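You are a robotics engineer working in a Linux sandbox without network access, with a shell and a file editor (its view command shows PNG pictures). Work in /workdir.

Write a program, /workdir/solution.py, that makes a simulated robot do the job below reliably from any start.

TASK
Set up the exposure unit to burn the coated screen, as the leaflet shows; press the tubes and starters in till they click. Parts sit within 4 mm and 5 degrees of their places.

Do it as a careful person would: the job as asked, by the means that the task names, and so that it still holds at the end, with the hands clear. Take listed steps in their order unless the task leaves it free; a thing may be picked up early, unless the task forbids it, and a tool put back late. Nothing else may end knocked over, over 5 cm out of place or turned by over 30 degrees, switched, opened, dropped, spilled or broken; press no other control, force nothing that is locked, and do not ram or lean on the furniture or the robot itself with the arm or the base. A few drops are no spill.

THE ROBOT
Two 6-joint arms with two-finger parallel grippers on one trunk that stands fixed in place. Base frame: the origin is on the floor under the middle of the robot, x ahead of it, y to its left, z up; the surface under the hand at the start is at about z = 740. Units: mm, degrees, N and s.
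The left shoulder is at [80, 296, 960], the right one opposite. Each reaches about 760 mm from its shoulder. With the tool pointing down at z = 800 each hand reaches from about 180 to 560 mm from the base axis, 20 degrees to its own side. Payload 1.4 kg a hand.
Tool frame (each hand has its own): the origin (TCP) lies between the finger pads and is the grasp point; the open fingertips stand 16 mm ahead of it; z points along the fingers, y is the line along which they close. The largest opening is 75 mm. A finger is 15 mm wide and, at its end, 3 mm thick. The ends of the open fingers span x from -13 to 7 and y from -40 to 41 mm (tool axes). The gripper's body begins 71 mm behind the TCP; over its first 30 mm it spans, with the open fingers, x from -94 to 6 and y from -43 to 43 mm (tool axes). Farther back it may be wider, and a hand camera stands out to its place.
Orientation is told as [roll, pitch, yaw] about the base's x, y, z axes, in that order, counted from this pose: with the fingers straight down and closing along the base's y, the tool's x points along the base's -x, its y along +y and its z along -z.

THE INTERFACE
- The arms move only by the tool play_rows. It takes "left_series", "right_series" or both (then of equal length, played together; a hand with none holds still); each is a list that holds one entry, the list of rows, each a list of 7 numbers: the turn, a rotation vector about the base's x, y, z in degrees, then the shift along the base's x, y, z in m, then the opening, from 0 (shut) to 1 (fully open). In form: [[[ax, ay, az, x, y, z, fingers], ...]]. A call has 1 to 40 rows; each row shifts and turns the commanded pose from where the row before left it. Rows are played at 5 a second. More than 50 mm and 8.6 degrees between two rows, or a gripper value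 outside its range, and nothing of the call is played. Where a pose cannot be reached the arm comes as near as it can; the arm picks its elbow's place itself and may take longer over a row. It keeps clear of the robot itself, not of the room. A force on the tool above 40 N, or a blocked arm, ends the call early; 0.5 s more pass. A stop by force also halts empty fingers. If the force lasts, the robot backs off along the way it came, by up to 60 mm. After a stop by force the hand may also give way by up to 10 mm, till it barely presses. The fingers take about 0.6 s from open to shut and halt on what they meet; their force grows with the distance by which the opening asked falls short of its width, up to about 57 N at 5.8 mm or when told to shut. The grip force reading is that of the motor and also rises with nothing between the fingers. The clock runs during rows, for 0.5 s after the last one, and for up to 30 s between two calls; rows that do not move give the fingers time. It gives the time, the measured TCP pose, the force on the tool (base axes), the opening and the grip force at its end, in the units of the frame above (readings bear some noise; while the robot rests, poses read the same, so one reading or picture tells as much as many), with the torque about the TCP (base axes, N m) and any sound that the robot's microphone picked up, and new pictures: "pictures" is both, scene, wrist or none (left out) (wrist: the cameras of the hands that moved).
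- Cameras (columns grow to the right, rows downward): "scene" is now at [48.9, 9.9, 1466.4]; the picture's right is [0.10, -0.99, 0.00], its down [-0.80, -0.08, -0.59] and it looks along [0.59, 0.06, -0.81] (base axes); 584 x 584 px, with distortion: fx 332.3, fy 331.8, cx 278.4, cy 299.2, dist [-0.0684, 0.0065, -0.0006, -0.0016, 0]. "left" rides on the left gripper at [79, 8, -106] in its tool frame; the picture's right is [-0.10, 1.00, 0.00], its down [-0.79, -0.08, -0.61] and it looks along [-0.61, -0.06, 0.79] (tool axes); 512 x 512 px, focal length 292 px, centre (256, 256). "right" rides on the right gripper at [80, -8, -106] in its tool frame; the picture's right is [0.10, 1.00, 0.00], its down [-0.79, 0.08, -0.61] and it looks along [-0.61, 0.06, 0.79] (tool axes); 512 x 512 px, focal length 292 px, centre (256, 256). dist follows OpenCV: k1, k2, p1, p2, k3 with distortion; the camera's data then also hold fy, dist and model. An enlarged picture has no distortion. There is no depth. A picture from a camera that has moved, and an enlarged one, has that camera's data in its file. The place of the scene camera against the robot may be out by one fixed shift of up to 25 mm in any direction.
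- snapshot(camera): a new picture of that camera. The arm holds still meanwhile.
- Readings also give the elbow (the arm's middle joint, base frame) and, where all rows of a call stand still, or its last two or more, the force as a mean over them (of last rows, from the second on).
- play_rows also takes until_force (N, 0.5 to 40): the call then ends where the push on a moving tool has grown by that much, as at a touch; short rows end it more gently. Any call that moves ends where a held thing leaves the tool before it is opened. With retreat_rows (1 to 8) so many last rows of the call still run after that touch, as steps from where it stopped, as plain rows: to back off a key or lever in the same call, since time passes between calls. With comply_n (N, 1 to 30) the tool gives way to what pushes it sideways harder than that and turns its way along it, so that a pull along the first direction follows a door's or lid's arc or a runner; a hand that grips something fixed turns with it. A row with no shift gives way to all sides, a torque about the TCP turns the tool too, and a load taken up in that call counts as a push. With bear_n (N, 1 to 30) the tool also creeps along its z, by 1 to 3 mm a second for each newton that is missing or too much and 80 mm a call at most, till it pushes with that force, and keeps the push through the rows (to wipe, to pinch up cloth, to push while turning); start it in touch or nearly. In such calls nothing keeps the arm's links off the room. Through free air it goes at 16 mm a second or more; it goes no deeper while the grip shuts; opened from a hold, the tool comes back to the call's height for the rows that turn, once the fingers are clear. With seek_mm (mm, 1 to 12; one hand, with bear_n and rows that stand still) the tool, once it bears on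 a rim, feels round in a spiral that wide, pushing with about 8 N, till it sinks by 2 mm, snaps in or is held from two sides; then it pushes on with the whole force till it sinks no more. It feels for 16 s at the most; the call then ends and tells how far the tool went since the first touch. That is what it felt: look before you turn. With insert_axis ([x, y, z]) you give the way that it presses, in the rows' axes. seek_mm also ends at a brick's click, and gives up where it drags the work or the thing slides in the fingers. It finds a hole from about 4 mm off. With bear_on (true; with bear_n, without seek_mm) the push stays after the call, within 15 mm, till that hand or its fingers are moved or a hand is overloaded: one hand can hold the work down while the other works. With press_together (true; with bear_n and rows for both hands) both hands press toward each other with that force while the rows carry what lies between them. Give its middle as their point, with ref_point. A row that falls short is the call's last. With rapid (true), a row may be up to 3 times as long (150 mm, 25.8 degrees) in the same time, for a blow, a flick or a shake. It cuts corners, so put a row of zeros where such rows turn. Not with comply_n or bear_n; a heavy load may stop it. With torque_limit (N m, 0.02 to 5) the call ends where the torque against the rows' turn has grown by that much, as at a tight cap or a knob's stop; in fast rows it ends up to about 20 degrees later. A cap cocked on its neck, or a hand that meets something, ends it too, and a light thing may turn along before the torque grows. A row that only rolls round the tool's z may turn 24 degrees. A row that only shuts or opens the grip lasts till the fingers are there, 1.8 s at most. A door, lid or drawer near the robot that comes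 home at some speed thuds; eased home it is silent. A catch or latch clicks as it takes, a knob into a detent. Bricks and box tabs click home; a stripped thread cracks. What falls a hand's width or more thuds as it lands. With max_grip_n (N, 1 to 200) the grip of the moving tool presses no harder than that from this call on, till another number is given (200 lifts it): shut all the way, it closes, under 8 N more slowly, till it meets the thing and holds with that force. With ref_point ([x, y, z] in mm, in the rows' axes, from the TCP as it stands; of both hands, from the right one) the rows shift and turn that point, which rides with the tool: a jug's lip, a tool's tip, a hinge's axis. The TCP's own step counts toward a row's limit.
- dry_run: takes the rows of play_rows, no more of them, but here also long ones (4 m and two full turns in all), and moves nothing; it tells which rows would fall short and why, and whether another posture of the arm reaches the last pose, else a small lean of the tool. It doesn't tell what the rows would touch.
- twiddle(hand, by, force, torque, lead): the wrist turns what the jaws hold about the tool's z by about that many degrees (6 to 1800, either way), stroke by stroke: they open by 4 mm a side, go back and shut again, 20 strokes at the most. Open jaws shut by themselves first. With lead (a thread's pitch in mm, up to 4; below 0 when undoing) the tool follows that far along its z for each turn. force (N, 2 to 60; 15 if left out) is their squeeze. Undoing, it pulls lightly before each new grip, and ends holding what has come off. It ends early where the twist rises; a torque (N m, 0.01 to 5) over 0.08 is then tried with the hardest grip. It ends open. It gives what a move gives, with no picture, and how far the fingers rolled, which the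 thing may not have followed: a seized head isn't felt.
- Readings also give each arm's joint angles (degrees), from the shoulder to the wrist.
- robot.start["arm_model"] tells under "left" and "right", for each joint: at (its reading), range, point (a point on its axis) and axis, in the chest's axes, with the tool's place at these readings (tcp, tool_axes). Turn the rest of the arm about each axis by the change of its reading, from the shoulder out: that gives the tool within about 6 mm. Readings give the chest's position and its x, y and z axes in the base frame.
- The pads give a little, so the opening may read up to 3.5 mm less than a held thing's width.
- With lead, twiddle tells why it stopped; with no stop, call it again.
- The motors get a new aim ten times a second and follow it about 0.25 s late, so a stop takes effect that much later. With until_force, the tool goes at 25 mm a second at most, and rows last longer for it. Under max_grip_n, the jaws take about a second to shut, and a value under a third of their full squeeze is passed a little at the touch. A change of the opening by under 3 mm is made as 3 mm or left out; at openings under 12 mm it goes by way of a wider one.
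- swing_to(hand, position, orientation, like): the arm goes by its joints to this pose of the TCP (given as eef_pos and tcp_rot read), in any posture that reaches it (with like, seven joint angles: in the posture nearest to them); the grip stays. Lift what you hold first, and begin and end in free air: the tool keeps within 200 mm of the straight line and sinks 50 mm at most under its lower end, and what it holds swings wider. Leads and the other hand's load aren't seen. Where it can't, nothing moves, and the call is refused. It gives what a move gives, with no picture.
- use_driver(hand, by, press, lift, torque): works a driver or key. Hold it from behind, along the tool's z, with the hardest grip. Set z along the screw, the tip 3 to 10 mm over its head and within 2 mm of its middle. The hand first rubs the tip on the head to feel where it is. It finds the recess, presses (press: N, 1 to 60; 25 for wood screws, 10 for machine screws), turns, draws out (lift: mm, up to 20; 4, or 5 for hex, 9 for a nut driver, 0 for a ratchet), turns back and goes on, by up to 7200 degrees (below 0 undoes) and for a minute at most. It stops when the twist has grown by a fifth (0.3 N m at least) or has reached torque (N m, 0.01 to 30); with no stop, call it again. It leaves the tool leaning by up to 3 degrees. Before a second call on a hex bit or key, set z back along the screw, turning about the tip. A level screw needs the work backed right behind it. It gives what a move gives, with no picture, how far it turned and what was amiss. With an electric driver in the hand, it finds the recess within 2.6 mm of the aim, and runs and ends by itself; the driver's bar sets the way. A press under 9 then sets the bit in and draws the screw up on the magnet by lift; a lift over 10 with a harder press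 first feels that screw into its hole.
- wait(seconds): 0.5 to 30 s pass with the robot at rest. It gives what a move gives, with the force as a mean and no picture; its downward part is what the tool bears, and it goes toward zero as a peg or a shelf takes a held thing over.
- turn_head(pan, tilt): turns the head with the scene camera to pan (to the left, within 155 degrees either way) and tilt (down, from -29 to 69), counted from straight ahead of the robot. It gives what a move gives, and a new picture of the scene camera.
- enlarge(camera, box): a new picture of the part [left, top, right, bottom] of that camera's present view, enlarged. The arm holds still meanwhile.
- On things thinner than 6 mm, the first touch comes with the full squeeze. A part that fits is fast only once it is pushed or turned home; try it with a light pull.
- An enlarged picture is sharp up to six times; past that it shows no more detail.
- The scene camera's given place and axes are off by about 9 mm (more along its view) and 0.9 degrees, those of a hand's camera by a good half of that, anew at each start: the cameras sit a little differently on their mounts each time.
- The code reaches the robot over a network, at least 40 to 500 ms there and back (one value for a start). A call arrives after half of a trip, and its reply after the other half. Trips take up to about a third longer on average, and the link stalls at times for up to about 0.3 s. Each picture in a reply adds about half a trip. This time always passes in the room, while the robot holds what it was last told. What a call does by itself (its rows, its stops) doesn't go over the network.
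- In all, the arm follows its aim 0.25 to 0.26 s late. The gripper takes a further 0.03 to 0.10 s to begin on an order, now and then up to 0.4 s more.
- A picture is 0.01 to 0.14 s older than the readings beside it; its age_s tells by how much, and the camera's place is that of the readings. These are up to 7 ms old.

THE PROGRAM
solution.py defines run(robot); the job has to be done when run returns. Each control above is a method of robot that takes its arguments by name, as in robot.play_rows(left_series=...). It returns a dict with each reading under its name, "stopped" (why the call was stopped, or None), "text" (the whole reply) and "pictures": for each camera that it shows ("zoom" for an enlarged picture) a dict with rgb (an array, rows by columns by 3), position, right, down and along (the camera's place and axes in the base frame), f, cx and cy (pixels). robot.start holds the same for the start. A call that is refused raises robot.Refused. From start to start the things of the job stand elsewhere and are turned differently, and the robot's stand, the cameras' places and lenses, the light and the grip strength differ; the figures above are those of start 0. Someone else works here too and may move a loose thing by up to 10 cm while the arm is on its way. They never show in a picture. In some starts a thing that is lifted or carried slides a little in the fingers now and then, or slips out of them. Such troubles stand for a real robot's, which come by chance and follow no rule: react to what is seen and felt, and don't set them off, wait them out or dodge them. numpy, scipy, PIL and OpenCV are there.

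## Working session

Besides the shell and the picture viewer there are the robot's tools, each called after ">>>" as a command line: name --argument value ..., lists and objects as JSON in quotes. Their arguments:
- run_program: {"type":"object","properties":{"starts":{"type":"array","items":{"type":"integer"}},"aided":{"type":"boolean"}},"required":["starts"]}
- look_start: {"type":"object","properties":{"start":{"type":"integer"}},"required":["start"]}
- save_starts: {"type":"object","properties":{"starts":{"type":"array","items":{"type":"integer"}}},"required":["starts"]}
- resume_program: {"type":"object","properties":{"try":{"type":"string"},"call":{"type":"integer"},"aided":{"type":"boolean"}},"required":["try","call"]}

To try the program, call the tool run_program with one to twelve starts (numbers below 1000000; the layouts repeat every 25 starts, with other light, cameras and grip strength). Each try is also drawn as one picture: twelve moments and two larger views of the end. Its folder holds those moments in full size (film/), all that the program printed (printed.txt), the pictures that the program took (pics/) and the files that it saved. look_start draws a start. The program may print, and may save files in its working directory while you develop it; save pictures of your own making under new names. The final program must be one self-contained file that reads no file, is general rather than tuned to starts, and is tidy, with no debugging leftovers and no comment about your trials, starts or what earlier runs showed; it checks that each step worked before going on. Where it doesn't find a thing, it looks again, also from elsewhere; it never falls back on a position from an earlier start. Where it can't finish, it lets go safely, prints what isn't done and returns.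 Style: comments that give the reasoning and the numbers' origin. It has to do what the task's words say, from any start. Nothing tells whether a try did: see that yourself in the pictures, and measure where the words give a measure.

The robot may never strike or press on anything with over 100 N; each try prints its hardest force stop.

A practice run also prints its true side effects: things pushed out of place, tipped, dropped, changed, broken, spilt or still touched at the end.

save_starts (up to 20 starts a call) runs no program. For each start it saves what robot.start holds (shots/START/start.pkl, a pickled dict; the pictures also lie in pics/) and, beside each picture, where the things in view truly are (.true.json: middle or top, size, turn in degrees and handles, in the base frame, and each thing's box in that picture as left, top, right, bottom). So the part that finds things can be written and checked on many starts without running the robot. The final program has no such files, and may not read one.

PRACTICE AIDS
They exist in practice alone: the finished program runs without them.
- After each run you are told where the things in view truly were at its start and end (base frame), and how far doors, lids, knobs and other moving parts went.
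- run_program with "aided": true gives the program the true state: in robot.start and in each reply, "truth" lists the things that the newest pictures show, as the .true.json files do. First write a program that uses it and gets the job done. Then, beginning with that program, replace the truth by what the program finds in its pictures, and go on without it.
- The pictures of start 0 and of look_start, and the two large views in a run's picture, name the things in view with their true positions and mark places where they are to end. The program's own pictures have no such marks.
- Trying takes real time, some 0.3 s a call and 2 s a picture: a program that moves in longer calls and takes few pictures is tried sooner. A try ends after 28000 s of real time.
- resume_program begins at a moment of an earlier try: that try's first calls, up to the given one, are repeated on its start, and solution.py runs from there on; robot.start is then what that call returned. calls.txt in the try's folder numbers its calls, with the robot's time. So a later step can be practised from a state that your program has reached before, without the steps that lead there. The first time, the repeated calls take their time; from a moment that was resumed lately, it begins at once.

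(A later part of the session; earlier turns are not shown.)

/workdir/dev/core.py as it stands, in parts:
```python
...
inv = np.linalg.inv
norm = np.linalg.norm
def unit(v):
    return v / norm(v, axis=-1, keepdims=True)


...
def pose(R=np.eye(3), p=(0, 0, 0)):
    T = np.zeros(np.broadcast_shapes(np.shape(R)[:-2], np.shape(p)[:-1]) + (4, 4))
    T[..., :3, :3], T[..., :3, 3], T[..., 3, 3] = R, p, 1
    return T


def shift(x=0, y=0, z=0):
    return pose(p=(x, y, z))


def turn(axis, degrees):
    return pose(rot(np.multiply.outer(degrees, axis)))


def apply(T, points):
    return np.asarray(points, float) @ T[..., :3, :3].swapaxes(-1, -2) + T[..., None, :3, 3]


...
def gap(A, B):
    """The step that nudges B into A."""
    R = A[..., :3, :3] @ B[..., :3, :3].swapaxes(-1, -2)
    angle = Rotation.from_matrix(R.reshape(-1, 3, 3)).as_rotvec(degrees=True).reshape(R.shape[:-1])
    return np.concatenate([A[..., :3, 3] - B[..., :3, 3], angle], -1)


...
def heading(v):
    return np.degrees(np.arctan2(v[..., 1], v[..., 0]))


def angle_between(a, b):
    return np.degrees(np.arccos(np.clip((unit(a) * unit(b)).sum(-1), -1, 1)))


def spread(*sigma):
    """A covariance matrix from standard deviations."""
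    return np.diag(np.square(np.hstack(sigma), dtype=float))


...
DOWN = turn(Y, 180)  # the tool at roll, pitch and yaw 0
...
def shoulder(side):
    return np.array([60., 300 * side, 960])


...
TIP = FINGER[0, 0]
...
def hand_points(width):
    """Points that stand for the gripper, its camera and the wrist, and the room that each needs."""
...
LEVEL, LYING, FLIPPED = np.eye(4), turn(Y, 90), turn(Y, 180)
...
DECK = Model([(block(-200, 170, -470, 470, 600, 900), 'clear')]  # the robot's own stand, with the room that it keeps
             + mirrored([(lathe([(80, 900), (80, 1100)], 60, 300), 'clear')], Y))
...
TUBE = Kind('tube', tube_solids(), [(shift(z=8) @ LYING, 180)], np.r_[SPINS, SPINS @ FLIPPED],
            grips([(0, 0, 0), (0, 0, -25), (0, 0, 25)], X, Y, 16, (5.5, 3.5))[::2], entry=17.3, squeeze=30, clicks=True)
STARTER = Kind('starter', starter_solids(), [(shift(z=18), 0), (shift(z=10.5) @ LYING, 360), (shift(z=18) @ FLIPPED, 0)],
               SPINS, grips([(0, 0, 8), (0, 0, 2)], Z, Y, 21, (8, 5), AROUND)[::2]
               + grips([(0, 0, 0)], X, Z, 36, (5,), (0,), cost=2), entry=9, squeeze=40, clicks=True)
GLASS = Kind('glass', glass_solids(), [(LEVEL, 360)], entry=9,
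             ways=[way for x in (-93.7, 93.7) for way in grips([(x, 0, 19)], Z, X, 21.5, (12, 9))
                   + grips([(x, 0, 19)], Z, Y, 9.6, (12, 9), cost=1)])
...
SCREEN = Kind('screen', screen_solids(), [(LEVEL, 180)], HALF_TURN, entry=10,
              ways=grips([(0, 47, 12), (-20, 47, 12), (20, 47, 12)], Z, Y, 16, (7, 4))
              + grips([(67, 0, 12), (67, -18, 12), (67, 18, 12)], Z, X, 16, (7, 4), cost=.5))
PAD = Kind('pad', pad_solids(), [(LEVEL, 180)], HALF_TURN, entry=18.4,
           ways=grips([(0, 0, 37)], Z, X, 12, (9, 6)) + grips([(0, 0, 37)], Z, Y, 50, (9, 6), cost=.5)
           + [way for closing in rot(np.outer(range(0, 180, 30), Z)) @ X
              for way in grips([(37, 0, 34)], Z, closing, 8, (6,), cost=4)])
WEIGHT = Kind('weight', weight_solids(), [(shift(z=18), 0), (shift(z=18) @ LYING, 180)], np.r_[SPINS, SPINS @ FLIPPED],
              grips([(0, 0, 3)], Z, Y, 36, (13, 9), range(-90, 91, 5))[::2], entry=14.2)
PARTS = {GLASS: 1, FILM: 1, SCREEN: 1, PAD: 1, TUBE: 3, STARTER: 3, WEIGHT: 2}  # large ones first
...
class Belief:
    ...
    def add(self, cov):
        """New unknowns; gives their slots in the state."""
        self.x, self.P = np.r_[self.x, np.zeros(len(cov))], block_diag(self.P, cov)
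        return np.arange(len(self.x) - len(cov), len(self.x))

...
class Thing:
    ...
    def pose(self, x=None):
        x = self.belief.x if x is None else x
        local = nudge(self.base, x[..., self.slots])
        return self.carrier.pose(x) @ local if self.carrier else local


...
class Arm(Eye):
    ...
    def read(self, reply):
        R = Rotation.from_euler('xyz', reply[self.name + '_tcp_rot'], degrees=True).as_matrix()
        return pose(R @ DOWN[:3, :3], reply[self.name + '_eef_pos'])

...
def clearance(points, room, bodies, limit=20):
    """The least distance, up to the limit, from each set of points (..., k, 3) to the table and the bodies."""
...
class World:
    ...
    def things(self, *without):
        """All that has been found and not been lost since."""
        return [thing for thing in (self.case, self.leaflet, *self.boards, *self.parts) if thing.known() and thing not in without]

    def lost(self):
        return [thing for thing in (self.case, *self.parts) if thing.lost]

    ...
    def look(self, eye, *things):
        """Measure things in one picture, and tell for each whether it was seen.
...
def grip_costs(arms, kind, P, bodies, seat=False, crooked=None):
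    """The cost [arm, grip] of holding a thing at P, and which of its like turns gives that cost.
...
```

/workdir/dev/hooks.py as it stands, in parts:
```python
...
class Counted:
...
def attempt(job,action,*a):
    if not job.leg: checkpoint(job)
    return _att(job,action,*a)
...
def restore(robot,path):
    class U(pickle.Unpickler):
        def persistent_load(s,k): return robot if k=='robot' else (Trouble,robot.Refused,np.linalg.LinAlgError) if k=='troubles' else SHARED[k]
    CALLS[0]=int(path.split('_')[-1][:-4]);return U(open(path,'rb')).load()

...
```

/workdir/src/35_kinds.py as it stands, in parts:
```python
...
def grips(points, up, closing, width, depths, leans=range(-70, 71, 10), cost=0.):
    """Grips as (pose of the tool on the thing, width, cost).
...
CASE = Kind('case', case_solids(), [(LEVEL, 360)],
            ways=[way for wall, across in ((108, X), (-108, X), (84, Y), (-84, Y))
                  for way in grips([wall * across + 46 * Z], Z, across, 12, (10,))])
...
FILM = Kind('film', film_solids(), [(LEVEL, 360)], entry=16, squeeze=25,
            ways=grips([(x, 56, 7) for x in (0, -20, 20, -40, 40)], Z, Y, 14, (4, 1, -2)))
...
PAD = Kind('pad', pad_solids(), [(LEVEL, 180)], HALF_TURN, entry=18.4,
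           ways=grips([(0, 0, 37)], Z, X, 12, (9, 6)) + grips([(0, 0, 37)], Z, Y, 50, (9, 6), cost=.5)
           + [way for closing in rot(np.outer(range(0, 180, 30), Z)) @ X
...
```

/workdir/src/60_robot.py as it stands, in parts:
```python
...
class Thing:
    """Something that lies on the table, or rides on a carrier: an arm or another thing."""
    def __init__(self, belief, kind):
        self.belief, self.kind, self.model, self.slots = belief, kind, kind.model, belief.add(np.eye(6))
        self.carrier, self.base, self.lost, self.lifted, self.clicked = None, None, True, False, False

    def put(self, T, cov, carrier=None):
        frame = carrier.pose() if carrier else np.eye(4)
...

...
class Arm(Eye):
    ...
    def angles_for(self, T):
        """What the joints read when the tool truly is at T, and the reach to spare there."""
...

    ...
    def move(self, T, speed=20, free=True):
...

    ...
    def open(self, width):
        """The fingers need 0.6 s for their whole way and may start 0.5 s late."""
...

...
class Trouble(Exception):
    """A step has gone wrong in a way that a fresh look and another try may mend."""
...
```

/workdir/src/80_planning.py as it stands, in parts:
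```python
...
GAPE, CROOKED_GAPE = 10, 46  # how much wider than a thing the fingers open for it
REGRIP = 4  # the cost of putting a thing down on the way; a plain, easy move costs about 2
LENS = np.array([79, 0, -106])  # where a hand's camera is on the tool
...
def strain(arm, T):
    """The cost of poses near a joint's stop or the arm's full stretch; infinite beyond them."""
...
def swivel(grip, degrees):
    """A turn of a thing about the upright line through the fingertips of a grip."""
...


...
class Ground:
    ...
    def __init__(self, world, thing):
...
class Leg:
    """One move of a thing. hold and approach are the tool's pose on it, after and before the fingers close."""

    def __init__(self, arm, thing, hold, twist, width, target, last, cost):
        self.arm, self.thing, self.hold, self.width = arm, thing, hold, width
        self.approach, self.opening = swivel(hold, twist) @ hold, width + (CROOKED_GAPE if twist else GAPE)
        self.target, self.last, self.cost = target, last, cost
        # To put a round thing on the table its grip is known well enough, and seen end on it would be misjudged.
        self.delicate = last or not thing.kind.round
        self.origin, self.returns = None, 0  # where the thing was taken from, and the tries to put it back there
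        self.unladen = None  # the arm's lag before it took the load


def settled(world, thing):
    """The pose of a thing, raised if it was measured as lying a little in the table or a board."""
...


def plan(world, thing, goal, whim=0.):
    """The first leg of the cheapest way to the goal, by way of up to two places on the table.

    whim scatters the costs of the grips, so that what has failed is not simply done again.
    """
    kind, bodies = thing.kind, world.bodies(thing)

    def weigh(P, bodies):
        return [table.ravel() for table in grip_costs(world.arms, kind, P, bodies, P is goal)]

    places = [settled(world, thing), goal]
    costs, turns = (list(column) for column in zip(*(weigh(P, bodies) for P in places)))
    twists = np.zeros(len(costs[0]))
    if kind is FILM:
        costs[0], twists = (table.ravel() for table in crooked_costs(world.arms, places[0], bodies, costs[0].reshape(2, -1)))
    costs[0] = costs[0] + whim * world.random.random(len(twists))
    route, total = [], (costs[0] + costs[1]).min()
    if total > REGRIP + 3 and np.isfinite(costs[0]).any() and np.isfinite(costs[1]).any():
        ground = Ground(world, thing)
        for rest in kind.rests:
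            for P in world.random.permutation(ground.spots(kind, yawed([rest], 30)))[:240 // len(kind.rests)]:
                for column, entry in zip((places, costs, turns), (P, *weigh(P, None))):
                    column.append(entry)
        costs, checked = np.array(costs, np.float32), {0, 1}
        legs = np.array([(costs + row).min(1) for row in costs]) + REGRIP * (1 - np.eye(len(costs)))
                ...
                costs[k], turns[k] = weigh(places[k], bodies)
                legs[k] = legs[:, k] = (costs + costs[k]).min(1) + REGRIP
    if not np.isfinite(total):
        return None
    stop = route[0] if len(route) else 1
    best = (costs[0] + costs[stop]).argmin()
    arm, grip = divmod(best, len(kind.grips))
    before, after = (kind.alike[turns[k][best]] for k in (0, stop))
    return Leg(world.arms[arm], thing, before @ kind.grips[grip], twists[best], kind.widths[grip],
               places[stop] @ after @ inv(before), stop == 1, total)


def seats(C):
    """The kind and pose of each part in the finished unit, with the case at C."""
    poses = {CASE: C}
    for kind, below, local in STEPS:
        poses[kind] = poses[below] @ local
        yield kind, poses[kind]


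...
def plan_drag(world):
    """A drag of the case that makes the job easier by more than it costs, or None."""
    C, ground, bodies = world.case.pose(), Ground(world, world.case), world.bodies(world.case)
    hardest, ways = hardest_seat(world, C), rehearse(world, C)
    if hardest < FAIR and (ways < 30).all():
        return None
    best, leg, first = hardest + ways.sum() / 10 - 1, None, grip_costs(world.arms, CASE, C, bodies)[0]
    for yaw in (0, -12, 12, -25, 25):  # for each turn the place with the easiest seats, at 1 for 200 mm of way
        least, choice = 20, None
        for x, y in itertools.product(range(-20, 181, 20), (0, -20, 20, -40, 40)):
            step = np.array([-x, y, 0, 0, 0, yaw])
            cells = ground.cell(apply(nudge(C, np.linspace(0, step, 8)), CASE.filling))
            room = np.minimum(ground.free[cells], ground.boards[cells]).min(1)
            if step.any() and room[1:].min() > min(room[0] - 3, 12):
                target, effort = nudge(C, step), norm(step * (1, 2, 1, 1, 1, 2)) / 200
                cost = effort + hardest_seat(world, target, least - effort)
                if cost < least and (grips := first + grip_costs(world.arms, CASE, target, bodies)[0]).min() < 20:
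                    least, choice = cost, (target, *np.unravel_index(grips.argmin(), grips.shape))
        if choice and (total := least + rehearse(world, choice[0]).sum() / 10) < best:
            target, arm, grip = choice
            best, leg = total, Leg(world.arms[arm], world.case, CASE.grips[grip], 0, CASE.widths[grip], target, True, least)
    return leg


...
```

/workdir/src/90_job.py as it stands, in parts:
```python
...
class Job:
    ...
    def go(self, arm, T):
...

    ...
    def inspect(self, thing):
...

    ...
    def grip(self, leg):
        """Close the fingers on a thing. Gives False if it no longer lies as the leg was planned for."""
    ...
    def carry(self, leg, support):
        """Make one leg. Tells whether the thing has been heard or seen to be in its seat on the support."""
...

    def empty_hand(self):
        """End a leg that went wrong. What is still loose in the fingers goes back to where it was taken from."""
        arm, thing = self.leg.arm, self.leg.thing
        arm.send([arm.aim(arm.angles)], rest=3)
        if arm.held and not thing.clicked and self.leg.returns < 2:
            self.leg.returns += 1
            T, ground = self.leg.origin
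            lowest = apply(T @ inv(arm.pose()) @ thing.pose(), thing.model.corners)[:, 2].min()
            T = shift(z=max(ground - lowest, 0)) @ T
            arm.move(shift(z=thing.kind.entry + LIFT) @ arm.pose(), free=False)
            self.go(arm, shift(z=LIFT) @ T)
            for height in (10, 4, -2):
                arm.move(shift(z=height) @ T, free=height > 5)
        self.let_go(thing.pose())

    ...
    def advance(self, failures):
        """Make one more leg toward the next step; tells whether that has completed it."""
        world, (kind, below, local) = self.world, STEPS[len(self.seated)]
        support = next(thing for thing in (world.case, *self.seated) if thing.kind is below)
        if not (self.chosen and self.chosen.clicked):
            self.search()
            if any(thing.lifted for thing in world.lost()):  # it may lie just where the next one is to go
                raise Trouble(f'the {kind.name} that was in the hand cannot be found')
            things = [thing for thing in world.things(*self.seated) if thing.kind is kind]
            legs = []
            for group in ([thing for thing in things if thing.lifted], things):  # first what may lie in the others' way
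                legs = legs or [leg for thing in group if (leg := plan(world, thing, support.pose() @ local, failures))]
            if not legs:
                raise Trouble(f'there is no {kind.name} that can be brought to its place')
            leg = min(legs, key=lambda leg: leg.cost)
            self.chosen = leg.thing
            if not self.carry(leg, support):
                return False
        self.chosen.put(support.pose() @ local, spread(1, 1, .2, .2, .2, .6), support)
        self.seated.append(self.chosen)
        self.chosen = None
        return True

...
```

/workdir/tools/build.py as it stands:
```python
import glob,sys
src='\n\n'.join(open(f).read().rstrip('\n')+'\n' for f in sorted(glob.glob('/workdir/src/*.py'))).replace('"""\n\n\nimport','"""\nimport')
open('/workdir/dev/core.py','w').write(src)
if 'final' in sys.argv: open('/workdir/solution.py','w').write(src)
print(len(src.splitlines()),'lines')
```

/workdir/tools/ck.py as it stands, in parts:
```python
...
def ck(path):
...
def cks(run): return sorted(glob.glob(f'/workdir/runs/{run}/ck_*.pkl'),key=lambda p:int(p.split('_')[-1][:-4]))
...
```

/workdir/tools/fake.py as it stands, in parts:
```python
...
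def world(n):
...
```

```bash
cd /workdir && cat > /tmp/gr4.py <<'E'
import sys;sys.path.insert(0,'/workdir/tools')
from ck import *
w=ck('runs/038_start36/ck_503.pkl').world
for a in w.arms: w.belief.x[a.zeros]=0;w.belief.x[a.offset]=0
bodies=[(DECK,LEVEL)]
R=range(660,800,15)
for kind in (PAD,GLASS,SCREEN):
  print(kind.name,list(R))
  for yaw in (0,15,30,45,60,75,90):
    o=[]
    for r in R:
        P=shift(60+r,-300,745)@turn(Z,yaw)
        c=grip_costs(w.arms,kind,P,bodies)[0];k=np.unravel_index(c.argmin(),c.shape)
        o.append('%4.1f/%2d'%(c[k],kind.widths[k[1]]) if np.isfinite(c[k]) else '   -   ')
    print('%4d'%yaw,*o)
for kind in (TUBE,STARTER,WEIGHT):
  R=range(600,740,15);print(kind.name,list(R))
  for yaw in (0,30,45,60,90):
    o=[]
    for r in R:
        P=shift(60+r,-300,745)@turn(Z,yaw)@kind.rests[kind is not TUBE][0]
        c=grip_costs(w.arms,kind,P,bodies)[0];k=np.unravel_index(c.argmin(),c.shape)
        o.append('%4.1f/%2d'%(c[k],kind.widths[k[1]]) if np.isfinite(c[k]) else '   -   ')
    print('%4d'%yaw,*o)
seen=set()
for run in sorted(glob.glob('/workdir/runs/03[678]_start*'),key=lambda r:int(r.split('start')[1])%25):
    run=run.split('/')[-1];n=int(run.split('start')[1])%25
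    if n in seen: continue
    w=ck(cks(run)[1]).world
    if w.lost(): continue
    seen.add(n);r=lambda t:int(min(norm(t.pose()[:2,3]-(60,y)) for y in(-300,300)))
    print(n,round(w.boards[1].pose()[0,3]),*['%s %d'%(k.name[:3],max(r(t) for t in w.parts if t.kind is k)) for k in PARTS])
E
python /tmp/gr4.py; grep -n "Leg(right 58" -A40 runs/038_start37/log.txt | grep -E "Leg|look|grip| w (8|7|6|1[0-9])" | cut -c1-150 | head -12
```

```text
pad [660, 675, 690, 705, 720, 735, 750, 765, 780, 795]
   0  3.5/50  3.8/50  4.1/50  5.0/50  8.5/50 24.4/ 8 26.2/ 8    -       -       -   
  15  3.7/50  3.9/50  4.3/50  5.9/50 24.0/ 8 25.0/ 8 28.5/ 8    -       -       -   
  30  3.9/50  4.6/50  6.8/50 23.7/ 8 24.0/ 8 24.8/ 8 27.8/ 8    -       -       -   
  45  7.2/12 23.6/ 8 23.7/ 8 23.9/ 8 24.4/ 8 26.5/ 8    -       -       -       -   
  60  3.5/12  4.2/12  6.4/12 23.9/ 8 24.7/ 8 27.5/ 8    -       -       -       -   
  75  3.3/12  3.5/12  3.9/12  5.5/12 26.9/ 8    -       -       -       -       -   
  90  3.1/12  3.4/12  3.6/12  4.6/12  8.1/12    -       -       -       -       -   
glass [660, 675, 690, 705, 720, 735, 750, 765, 780, 795]
   0  2.1/ 9  2.4/ 9  2.5/ 9  2.6/ 9  2.9/ 9  3.0/ 9  3.2/ 9  4.2/ 9  7.7/ 9    -   
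  15  2.2/ 9  2.4/ 9  2.5/ 9  2.8/ 9  2.9/ 9  3.1/ 9  3.8/ 9  6.1/ 9    -       -   
  30  2.5/ 9  2.8/ 9  3.0/ 9  3.2/ 9  3.9/ 9  6.7/ 9    -       -       -       -   
  45  2.5/21  2.6/21  3.1/21  5.0/21    -       -       -       -       -       -   
  60  2.4/21  2.6/21  2.9/21  4.3/21    -       -       -       -       -       -   
  75  2.5/21  2.8/21  3.9/21  8.1/21    -       -       -       -       -       -   
  90  3.4/21  6.0/21    -       -       -       -       -       -       -       -   
screen [660, 675, 690, 705, 720, 735, 750, 765, 780, 795]
   0  3.2/16  3.4/16  4.1/16  6.7/16    -       -       -       -       -       -   
  15  3.0/16  3.2/16  3.6/16  4.8/16  9.4/16    -       -       -       -       -   
  30  3.1/16  3.3/16  3.8/16  5.8/16    -       -       -       -       -       -   
  45  3.4/16  4.0/16  6.2/16  9.7/16    -       -       -       -       -       -   
  60  3.2/16  3.4/16  4.3/16  6.1/16  9.4/16    -       -       -       -       -   
  75  3.2/16  3.6/16  4.8/16  6.2/16  9.8/16    -       -       -       -       -   
  90  3.6/16  4.9/16  6.3/16 10.1/16    -       -       -       -       -       -   
tube [600, 615, 630, 645, 660, 675, 690, 705, 720, 735]
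   0  3.4/16  4.0/16  4.4/16  4.6/16  5.3/16  7.9/16 21.9/16 23.3/16    -       -   
  30  4.1/16  4.5/16  4.9/16  6.3/16 21.9/16 23.0/16 27.2/16    -       -       -   
  45  4.8/16  6.1/16 10.8/16 23.8/16    -       -       -       -       -       -   
  60 11.4/16 25.3/16 27.4/16 31.7/16    -       -       -       -       -       -   
  90    -       -       -       -       -       -       -       -       -       -   
starter [600, 615, 630, 645, 660, 675, 690, 705, 720, 735]
   0  2.8/21  3.0/21  3.7/21  5.9/21    -       -       -       -       -       -   
  30  3.1/21  4.0/21  6.7/21    -       -       -       -       -       -       -   
  45  4.4/36  5.8/36 30.4/21    -       -       -       -       -       -       -   
  60  3.9/36  4.1/36  4.6/36  6.6/36    -       -       -       -       -       -   
  90  3.9/36  3.9/36  4.0/36  4.4/36  5.6/36 10.6/36    -       -       -       -   
weight [600, 615, 630, 645, 660, 675, 690, 705, 720, 735]
   0  1.7/36  1.9/36  2.1/36  2.2/36  2.6/36  3.6/36  6.1/36  9.4/36    -       -   
  30  1.9/36  2.1/36  2.3/36  3.0/36  4.8/36  7.5/36 24.6/36    -       -       -   
  45  2.3/36  2.8/36  4.5/36  7.7/36 22.1/36 24.8/36    -       -       -       -   
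  60  5.3/36  6.6/36 22.0/36 24.3/36    -       -       -       -       -       -   
  90    -       -       -       -       -       -       -       -       -       -   
0 463 gla 485 fil 520 scr 340 pad 591 tub 325 sta 428 wei 318
1 488 gla 483 fil 527 scr 326 pad 560 tub 473 sta 427 wei 333
2 487 gla 586 fil 524 scr 349 pad 626 tub 453 sta 415 wei 357
3 519 gla 628 fil 570 scr 364 pad 665 tub 445 sta 467 wei 497
4 422 gla 529 fil 457 scr 310 pad 515 tub 333 sta 414 wei 408
5 462 gla 482 fil 485 scr 310 pad 572 tub 403 sta 354 wei 275
6 477 gla 529 fil 491 scr 281 pad 576 tub 480 sta 482 wei 349
7 522 gla 581 fil 574 scr 357 pad 613 tub 414 sta 528 wei 483
8 421 gla 493 fil 459 scr 352 pad 491 tub 272 sta 394 wei 241
9 480 gla 571 fil 503 scr 375 pad 617 tub 477 sta 410 wei 350
10 507 gla 602 fil 608 scr 404 pad 659 tub 434 sta 516 wei 396
11 577 gla 592 fil 594 scr 423 pad 605 tub 475 sta 424 wei 428
12 567 gla 687 fil 590 scr 508 pad 700 tub 486 sta 573 wei 445
13 516 gla 608 fil 514 scr 398 pad 637 tub 409 sta 474 wei 388
14 515 gla 596 fil 560 scr 418 pad 623 tub 459 sta 461 wei 388
1479:>> carry Leg(right 58.4 last=False lean 60) screen c669 10:04:22
1480:>> grip Leg(right 58.4 last=False lean 60) c669 10:04:22
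1481-    r c670 t1151 at [ 297.4 -385.7 1204.5] lag [-1.2 -1.2  1.5] [-0.6 -0.1 -0.3  0.1  0.3 -0.1] sp63 F [-0.  0. -1.] w 17.0
1483-    r c672 t1162 at [ 697.6 -350.3  841.2] lag [1.  0.7 1.8] [ 0.  -0.3  0.6 -0.9  0.  -0.6] sp61 F [-2. -1.  0.] w 17.0
1484-  look117 right pad True sc [0.87] n 718 innov [ 0.2  3.   0.5 -0.  -0.1 -0. ] moved [ 0.1  1.4  0.3 -0.  -0.1  0. ]
1486-    r c674 t1164 at [ 711.5 -339.8  820.3] lag [ 0.8 -0.2 -0.2] [-0.1  0.   0.3 -0.7  0.3 -0.5] sp54 F [ 5. -1. -1.] w 17.0
1488-  look118 right pad True sc [0.87] n 662 innov [ 0.1  1.   0.4 -0.  -0.1 -0.1] moved [ 0.   0.3  0.1  0.  -0.  -0. ]
1490-    r c676 t1165 at [ 715.5 -341.3  807.7] lag [ 1.  -0.3  1.7] [-0.2 -0.1  0.  -0.2  0.5 -0.4] sp51 F [-10.  -0.   2.] w 17.0
1492-    r c677 t1166 at [ 719.9 -341.   805.2] lag [-0.1 -1.7 -0.3] [-0.3  0.  -0.1  0.2  0.5 -0.5] sp47 F [-7.  0.  1.] w 17.0
1494-    r c678 t1167 at [ 721.6 -342.3  798.7] lag [-0.7 -2.6 -0.2] [-0.3 -0.  -0.1  0.4  0.2 -0.6] sp45 F [-4.  0.  1.] w 17.0
1496-    r c679 t1169 at [ 721.8 -343.   799.5] lag [-0.9 -1.9 -1. ] [-0.3 -0.1  0.3 -0.   0.5 -0.5] sp44 F [-3.  0.  0.] w 6.7
1497-<< grip True
```

```bash
cd /workdir && rm -rf /tmp/src_038 && cp -r src /tmp/src_038 && cat > /tmp/e.py <<'E'
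import sys;sys.path.insert(0,"/workdir/tools");from ed import *
f='src/80_planning.py'
sub(f,'''    def __init__(self, arm, thing, hold, twist, width, target, last, cost):
        self.arm, self.thing, self.hold, self.width = arm, thing, hold, width
        self.approach, self.opening = swivel(hold, twist) @ hold, width + (CROOKED_GAPE if twist else GAPE)
''','''    def __init__(self, arm, thing, grip, hold, twist, target, last, cost):
        self.arm, self.thing, self.grip, self.hold, self.width = arm, thing, grip, hold, thing.kind.widths[grip]
        self.approach, self.opening = swivel(hold, twist) @ hold, self.width + (CROOKED_GAPE if twist else GAPE)
''')
sub(f,'''def plan(world, thing, goal, whim=0.):
    """The first leg of the cheapest way to the goal, by way of up to two places on the table.

    whim scatters the costs of the grips, so that what has failed is not simply done again.
    """
''','''def plan(world, thing, goal):
    """The first leg of the cheapest way to the goal, by way of up to two places on the table."""
''')
sub(f,'''    costs[0] = costs[0] + whim * world.random.random(len(twists))
''','''    for grip in thing.tried:  # what has failed is not simply done again, nor what is within 12 mm and 30 degrees of it
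        unlike = norm(gap(kind.grips, kind.grips[grip]) / np.repeat((12, 30), 3), axis=1)
        costs[0] = costs[0] + np.tile(3 * np.exp(-unlike ** 2), 2)
''')
sub(f,'''    return Leg(world.arms[arm], thing, before @ kind.grips[grip], twists[best], kind.widths[grip],
               places[stop] @ after @ inv(before), stop == 1, total)
''','''    return Leg(world.arms[arm], thing, grip, before @ kind.grips[grip], twists[best],
               places[stop] @ after @ inv(before), stop == 1, total)


def plan_rake(world, thing):
    """An arm, the pose on a far thing from which its shut fingers can rake that nearer, and their way; or None.

    Leaning out flat side down, they get 50 mm farther than any grip. Their tips go 7 mm down, just
    behind something that stands up from the thing.
    """
    P, (points, room) = settled(world, thing), hand_points(0)
    arm = min(world.arms, key=lambda arm: norm(P[:3, 3] - shoulder(arm.side)))
    out = (P[:3, 3] - shoulder(arm.side)) * (1, 1, 0)
    solids = [apply(P, corners) for *_, corners in thing.model.solids]
    tops = np.array([(*corners[:, :2].mean(0), corners[:, 2].max() - 7) for corners in solids])
    options = []
    for behind, lean, roll in itertools.product(range(4, 41, 2), (35, 45, 55), (-90, 90)):
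        T = (pose(p=tops + behind * unit(out)) @ turn(Z, heading(out)) @ turn(Y, -lean) @ DOWN @ turn(Z, roll) @ shift(z=-TIP))
        hand = apply(T, points)
        free = [clearance(hand, room, [(thing.model, P)])]
        free += [clearance(hand - way * unit(out), room, world.bodies(thing)) for way in (0, RAKE / 2, RAKE)]
        cost = np.where(np.min(free, 0) > 2, strain(arm, T) + (lean / 40) ** 2 + behind / 10, np.inf)
        options.append((cost.min(), inv(P) @ T[cost.argmin()]))
    cost, hook = min(options, key=lambda option: option[0])
    return (arm, hook, shift(*-RAKE * unit(out))) if norm(out) > 550 and np.isfinite(cost) else None
''')
sub(f,"Leg(world.arms[arm], world.case, CASE.grips[grip], 0, CASE.widths[grip], target, True, least)","Leg(world.arms[arm], world.case, grip, CASE.grips[grip], 0, target, True, least)")
sub(f,"REGRIP = 4 ","RAKE = 50  # mm that a thing beyond all grips is drawn nearer at a time\nREGRIP = 4 ")
sub('src/60_robot.py','''self.lifted, self.clicked = None, None, True, False, False
''','''self.lifted, self.clicked = None, None, True, False, False
        self.tried = []  # the grips that have been tried since a move of it last went well
''')
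f='src/90_job.py'
sub(f,'''    def empty_hand(self):''','''    def rake(self, thing):
        """Draw a thing nearer that no grip can bring to its place."""
        found = plan_rake(self.world, thing)
        if not found:
            raise Trouble(f'the {thing.kind.name} cannot be brought to its place')
        arm, hook, way = found
        arm.open(0)
        self.go(arm, shift(z=40) @ thing.pose() @ hook)
        for heights in ((20,), (12, 5, 0)):
            if not self.world.look(arm, thing)[0]:
                self.inspect(thing)
                raise Trouble(f'the {thing.kind.name} is not where it was')
            for height in heights:
                arm.move(shift(z=height) @ thing.pose() @ hook)
        arm.move(way @ thing.pose() @ hook, 8, free=False)
        arm.move(shift(z=40) @ way @ thing.pose() @ hook)
        thing.put(way @ thing.pose(), spread(10, 10, 1, 1, 1, 12))
        self.inspect(thing)

    def empty_hand(self):''')
sub(f,'''            legs = []
            for group in ([thing for thing in things if thing.lifted], things):  # first what may lie in the others' way
                legs = legs or [leg for thing in group if (leg := plan(world, thing, support.pose() @ local, failures))]
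            if not legs:
                raise Trouble(f'there is no {kind.name} that can be brought to its place')
            leg = min(legs, key=lambda leg: leg.cost)
            self.chosen = leg.thing
            if not self.carry(leg, support):
                return False
''','''            if not things:
                raise Trouble(f'no {kind.name} can be found')
            legs = []
            for group in ([thing for thing in things if thing.lifted], things):  # first what may lie in the others' way
                legs = legs or [leg for thing in group if (leg := plan(world, thing, support.pose() @ local))]
            if not legs:
                self.rake(things[failures % len(things)])
                return False
            leg = min(legs, key=lambda leg: leg.cost)
            self.chosen = leg.thing
            leg.thing.tried.append(leg.grip)
            seated = self.carry(leg, support)
            leg.thing.tried.clear()
            if not seated:
                return False
''')
sub('src/35_kinds.py',"ways=grips([(0, 0, 37)], Z, X, 12, (9, 6)) + grips(","ways=grips([(0, y, 37) for y in (0, -15, 15)], Z, X, 12, (9, 6))\n           + grips(")
E
python /tmp/e.py && python tools/build.py && cat >> tools/ck.py <<'E'
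Thing.tried=[]
E
cat > /tmp/gr5.py <<'E'
import sys;sys.path.insert(0,'/workdir/tools')
from ck import *
w=ck('runs/038_start36/ck_503.pkl').world
for a in w.arms: w.belief.x[a.zeros]=0;w.belief.x[a.offset]=0
f=[t for t in w.parts if t.kind is FILM][0];g=[t for t in w.parts if t.kind is GLASS][0]
def show(t):
    r=plan_rake(w,t)
    if not r: return '      -       '
    a,h,way=r;T=t.pose()@h;tip=apply(h,[TIP*Z])[0]
    return '%3.0f,%3.0f L%.0f s%2.0f'%(*tip[:2],angle_between(T[:3,2],-Z),a.angles_for(T)[1])
t0=time.time();print(show(f),time.time()-t0)
R=range(650,760,15);print(list(R))
for yaw in (-90,-110,-135,-70):
    o=[]
    for r in R:
        f.put(shift(60+r,-270,749)@turn(Z,yaw)@shift(y=-56),spread([1]*6));o.append(show(f))
    print('%4d'%yaw,*o,sep='|')
for yaw in (90,-90,45):
    o=[]
    for r in range(690,800,15):
        g.put(shift(60+r,330,749)@turn(Z,yaw),spread([1]*6));o.append(show(g))
    print('%4d'%yaw,*o,sep='|')
E
python /tmp/gr5.py
```

```text
1937 lines
 30, 84 L45 s40 0.8989696502685547
[650, 665, 680, 695, 710, 725, 740, 755]
 -90| 34, 84 L45 s40| 34, 84 L45 s25|-37, 90 L55 s26| 33, 92 L55 s13|      -       |      -       |      -       |      -       
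-110|-13, 85 L45 s30| 19, 91 L45 s28| 19, 91 L45 s13|      -       |      -       |      -       |      -       |      -       
-135|  7, 78 L35 s14|      -       |      -       |      -       |      -       |      -       |      -       |      -       
 -70|-25, 84 L45 s39|-25, 84 L45 s24|-23, 92 L55 s27|-23, 92 L55 s13|      -       |      -       |      -       |      -       
  90|-34, 52 L35 s45|-34, 52 L35 s30|-34, 46 L45 s43|-34, 46 L45 s28|-34, 38 L55 s31|-34, 38 L55 s16|      -       |      -       
 -90| 92, 32 L55 s23| 92, 32 L55 s 8|      -       |      -       |      -       |      -       |      -       |      -       
  45|-23, 57 L35 s47|-23, 57 L35 s32|-19, 53 L45 s45|-19, 53 L45 s30|-13, 48 L55 s33|-13, 48 L55 s19|      -       |      -       
```

```bash
cd /workdir && cat > /tmp/e.py <<'E'
import sys;sys.path.insert(0,"/workdir/tools");from ed import *
f='src/80_planning.py'
s=open('/workdir/'+f).read()
a=s.index('def plan_rake');z=s.index('def seats(')
s=s[:a]+'''def plan_rake(world, thing):
    """An arm, the pose on a far thing from which its shut fingers can rake that nearer, and their way; or None.

    Leaning out flat side down, they get some 50 mm farther than any grip. Their tips go down just
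    behind something that stands up from the thing, to 4 mm under its top.
    """
    P, (points, room) = settled(world, thing), hand_points(0)
    arm = min(world.arms, key=lambda arm: norm(P[:3, 3] - shoulder(arm.side)))
    reach = (P[:3, 3] - shoulder(arm.side)) * (1, 1, 0)
    out, solids = unit(reach), [apply(P, corners) for *_, corners in thing.model.solids]
    tips = pose(p=np.array([(*corners[:, :2].mean(0), corners[:, 2].max() - 4) + behind * out
                            for corners in solids for behind in range(4, 61, 2)]))
    leans = turn(Z, heading(out)) @ turn(Y, (-35, -45, -55))[:, None] @ DOWN @ turn(Z, (-90, 90))
    T = (tips[:, None, None] @ leans @ shift(z=-TIP)).reshape(-1, 4, 4)
    hand, cost = apply(T, points), strain(arm, T) + (angle_between(T[:, :3, 2], -Z) / 40) ** 2
    cost[(clearance(hand, room, [(thing.model, P)]) < .5) | (clearance(hand - 5 * out, 0, [(thing.model, P)]) > 0)] = np.inf
    for way in (0, RAKE / 2, RAKE):
        cost[clearance(hand - way * out, room, world.bodies(thing)) < 2] = np.inf
    if norm(reach) < 550 or np.isinf(cost).all():  # nearer than that, it is not the distance that is amiss
        return None
    return arm, inv(P) @ T[cost.argmin()], shift(*-RAKE * out)


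'''+s[z:]
open('/workdir/'+f,'w').write(s)
E
python /tmp/e.py && python tools/build.py && python /tmp/gr5.py
```

```text
1937 lines
 31, 76 L45 s56 0.1984250545501709
[650, 665, 680, 695, 710, 725, 740, 755]
 -90| 34, 74 L45 s50| 34, 74 L45 s35| 34, 80 L55 s40| 34, 80 L55 s25| 34, 80 L55 s10|      -       |      -       |      -       
-110| 25, 78 L45 s57| 25, 78 L45 s42| 22, 85 L55 s45| 22, 85 L55 s30| 22, 85 L55 s15|      -       |      -       |      -       
-135| 12, 75 L45 s53|  4, 81 L45 s40| -4, 87 L55 s41| -4, 87 L55 s26| -4, 88 L55 s11|      -       |      -       |      -       
 -70|-28, 77 L45 s56|-28, 77 L45 s41|-25, 84 L55 s44|-25, 84 L55 s29|-25, 84 L55 s14|      -       |      -       |      -       
  90|-34, 56 L35 s49|-34, 56 L35 s34|-34, 54 L45 s51|-34, 54 L45 s36|-34, 50 L55 s43|-34, 50 L55 s28|-34, 50 L55 s13|      -       
 -90| 71,-36 L45 s64| 71,-36 L45 s49| 71,-36 L45 s34| 71,-30 L55 s39| 71,-30 L55 s24| 71,-30 L55 s 9|      -       |      -       
  45|-62, 46 L35 s67|-62, 46 L35 s52|-62, 46 L35 s37|-66, 39 L45 s55|-66, 39 L45 s40|-57, 42 L55 s45|-57, 42 L55 s30|-57, 42 L55 s15
```

```bash
cd /workdir && cat dev/full.py; cat > dev/res.py <<'E'
import sys;sys.path.insert(0,'/workdir/dev')
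import hooks,core
from hooks import *
Thing.tried=[]
def run(robot):
    robot=Counted(robot);job=restore(robot,'/workdir/runs/038_start36/ck_559.pkl')
    for t in job.world.parts: t.tried=[]
    try: job.attempt(job.advance)
    except Trouble as t: print('Giving up',t)
    job.attempt(job.rest);print('seated',len(job.seated))
E
cp dev/res.py solution.py; tail -3 runs/038_start36/calls.txt; grep -n "CHECKPOINT 559" -B6 -A6 runs/038_start36/log.txt | cut -c1-150
```

```text
import sys
sys.path.insert(0,'/workdir/dev')
from hooks import *
def run(robot):
    core.run(Counted(robot))
558 893.2 s play_rows
559 893.4 s enlarge
560 899.7 s play_rows
1231-<< overviews .
1232-!! advance Trouble('there is no film that can be brought to its place') 
1233->> advance 7 c559 09:59:28
1234->> overviews c559 09:59:28
1235-<< overviews .
1236-!! advance Trouble('there is no film that can be brought to its place') 
1237:CHECKPOINT 559
1238->> rest 0 c559 09:59:28
1239-    r c560 t900 at [ 302.4 -388.9 1207.4] lag [1.1 0.6 0. ] [ 0.2  0.7 -0.8  0.6  0.  -0.1] sp59 F [1. 0. 1.] w 74.9
1240-<< rest True
```

>>> resume_program --try "038_start36" --call 559

```text
start 36: the program ran to its end; ended at 901 s after 1 calls; force stops 0; side effects: none; picture: runs/039_start36/film.png
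truly, at the start (base frame, mm): exposure case middle [627.0, -7.0, 772.0], turned -180.0 degrees; glass plate middle [652.0, 316.0, 764.0], turned -90.0 degrees; film positive middle [650.0, -243.0, 755.0], turned -96.0 degrees; coated screen middle [453.0, 454.0, 759.0], turned -76.0 degrees; pressure pad middle [651.0, -419.0, 772.0], turned -127.0 degrees; steel weight middle [487.0, 327.0, 767.0], turned -177.0 degrees; steel weight middle [421.0, 200.0, 767.0], turned -97.0 degrees; lamp tube middle [436.0, -247.0, 761.0], turned -90.0 degrees; lamp starter middle [443.0, -399.0, 759.0], turned 75.0 degrees; lamp tube middle [485.0, -208.0, 760.0], turned -83.0 degrees; lamp starter middle [393.0, -438.0, 755.0], turned 168.0 degrees; lamp tube middle [532.0, -246.0, 761.0], turned -90.0 degrees; lamp starter middle [480.0, -358.0, 759.0], turned 90.0 degrees; glass board middle [577.0, 317.0, 744.0], turned -90.0 degrees; lamp board middle [577.0, -311.0, 750.0], turned -90.0 degrees
truly, at the end (base frame, mm): exposure case middle [485.0, -25.0, 772.0], turned 179.0 degrees; glass plate middle [486.0, -27.0, 811.0], turned 179.0 degrees; film positive middle [717.0, -201.0, 755.0], turned -127.0 degrees; coated screen middle [453.0, 454.0, 759.0], turned -76.0 degrees; pressure pad middle [650.0, -419.0, 772.0], turned -127.0 degrees; steel weight middle [487.0, 327.0, 767.0], turned -177.0 degrees; steel weight middle [421.0, 200.0, 767.0], turned -97.0 degrees; lamp tube middle [510.0, 19.0, 768.0], turned 179.0 degrees; lamp starter middle [407.0, -70.0, 770.0], turned 82.0 degrees; lamp tube middle [509.0, -26.0, 768.0], turned 179.0 degrees; lamp starter middle [408.0, 20.0, 770.0], turned -10.0 degrees; lamp tube middle [509.0, -71.0, 768.0], turned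 179.0 degrees
Trying again: the film cannot be brought to its place
Trying again: the film cannot be brought to its place
Trying again: the film cannot be brought to its place
Trying again: the film cannot be brought to its place
Trying again: the film cannot be brought to its place
Trying again: the film cannot be brought to its place
Trying again: the film cannot be brought to its place
Trying again: the film cannot be brought to its place
Giving up it went wrong too often
seated 7
```

```bash
cd /workdir && cat > /tmp/gr6.py <<'E'
import sys;sys.path.insert(0,'/workdir/tools')
from ck import *
world=ck('runs/038_start36/ck_559.pkl').world
thing=[t for t in world.parts if t.kind is FILM][0]
P, (points, room) = settled(world, thing), hand_points(0)
print(P[:3,3],heading(P[:3,0]),world.leaflet.pose()[:3,3],heading(world.leaflet.pose()[:3,0]))
arm = min(world.arms, key=lambda arm: norm(P[:3, 3] - shoulder(arm.side)))
reach = (P[:3, 3] - shoulder(arm.side)) * (1, 1, 0)
out, solids = unit(reach), [apply(P, corners) for *_, corners in thing.model.solids]
tips = pose(p=np.array([(*corners[:, :2].mean(0), corners[:, 2].max() - 4) + behind * out for corners in solids for behind in range(4, 61, 2)]))
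leans = turn(Z, heading(out)) @ turn(Y, (-35, -45, -55))[:, None] @ DOWN @ turn(Z, (-90, 90))
T = (tips[:, None, None] @ leans @ shift(z=-TIP)).reshape(-1, 4, 4)
hand, cost = apply(T, points), strain(arm, T) + (angle_between(T[:, :3, 2], -Z) / 40) ** 2
a=clearance(hand, room, [(thing.model, P)]);b=clearance(hand - 5 * out, 0, [(thing.model, P)])
for i in np.flatnonzero((a>.5)&(b<0)):
    print(apply(inv(P)@T[i],[TIP*Z]).round(),'L%.0f'%angle_between(T[i, :3, 2], -Z),'sp%.0f'%arm.angles_for(T[i])[1],'%.1f'%cost[i],[round(float(clearance(hand[i] - way * out, room, world.bodies(thing))),1) for way in (0,25,50)]) if arm.angles_for(T[i])[1]>-5 else 0
E
python /tmp/gr6.py
```

```text
[ 716.7  -200.04  748.81] -127.03094420702361 [810.81  63.47 740.  ] -96.30600467906444
[[12. 78.  9.]] L55 sp6 inf [8.9, -1.5, -1.7]
[[11. 80.  9.]] L55 sp4 inf [10.3, -1.5, -1.6]
[[ 4. 87.  9.]] L55 sp4 inf [15.2, 7.8, 6.2]
[[ 2. 88.  9.]] L55 sp2 inf [15.2, 7.8, 6.2]
```

```bash
cd /workdir && cat > dev/res.py <<'E'
import sys;sys.path.insert(0,'/workdir/dev')
import hooks,core
from hooks import *
Thing.tried=[]
def run(robot):
    robot=Counted(robot);job=restore(robot,'/workdir/runs/038_start36/ck_503.pkl')
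    for t in job.world.parts: t.tried=[]
    film=[t for t in job.world.parts if t.kind is FILM][0]
    for i in range(2):
        try: job.rake(film);print(film.pose()[:3,3].round(),round(heading(film.pose()[:3,0])))
        except Trouble as t: print(t)
    try: job.attempt(job.advance)
    except Trouble as t: print('Giving up',t)
    job.attempt(job.rest);print('seated',len(job.seated))
E
cp dev/res.py solution.py
```

```text
(no output)
```

>>> resume_program --try "038_start36" --call 503

```text
start 36: the program ran to its end; ended at 908 s after 59 calls; force stops 0; side effects: none; picture: runs/040_start36/film.png
truly, at the start (base frame, mm): exposure case middle [627.0, -7.0, 772.0], turned -180.0 degrees; glass plate middle [652.0, 316.0, 764.0], turned -90.0 degrees; film positive middle [650.0, -243.0, 755.0], turned -96.0 degrees; coated screen middle [453.0, 454.0, 759.0], turned -76.0 degrees; pressure pad middle [651.0, -419.0, 772.0], turned -127.0 degrees; steel weight middle [487.0, 327.0, 767.0], turned -177.0 degrees; steel weight middle [421.0, 200.0, 767.0], turned -97.0 degrees; lamp tube middle [436.0, -247.0, 761.0], turned -90.0 degrees; lamp starter middle [443.0, -399.0, 759.0], turned 75.0 degrees; lamp tube middle [485.0, -208.0, 760.0], turned -83.0 degrees; lamp starter middle [393.0, -438.0, 755.0], turned 168.0 degrees; lamp tube middle [532.0, -246.0, 761.0], turned -90.0 degrees; lamp starter middle [480.0, -358.0, 759.0], turned 90.0 degrees; glass board middle [577.0, 317.0, 744.0], turned -90.0 degrees; lamp board middle [577.0, -311.0, 750.0], turned -90.0 degrees
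truly, at the end (base frame, mm): exposure case middle [485.0, -25.0, 772.0], turned 179.0 degrees; glass plate middle [486.0, -25.0, 811.0], turned 179.0 degrees; film positive middle [487.0, -37.0, 806.0], turned 178.0 degrees; coated screen middle [453.0, 454.0, 759.0], turned -76.0 degrees; pressure pad middle [650.0, -419.0, 772.0], turned -127.0 degrees; steel weight middle [487.0, 327.0, 767.0], turned -177.0 degrees; steel weight middle [421.0, 200.0, 767.0], turned -97.0 degrees; lamp tube middle [510.0, 19.0, 768.0], turned 179.0 degrees; lamp starter middle [407.0, -70.0, 770.0], turned 82.0 degrees; lamp tube middle [509.0, -26.0, 768.0], turned 179.0 degrees; lamp starter middle [408.0, 20.0, 770.0], turned -10.0 degrees; lamp tube middle [509.0, -71.0, 768.0], turned 179.0 degrees; lamp starter middle [407.0, -25.0, 770.0], turned 171.0 degrees
[ 609. -242.  748.] -101
[ 595. -240.  748.] -111
seated 8
```

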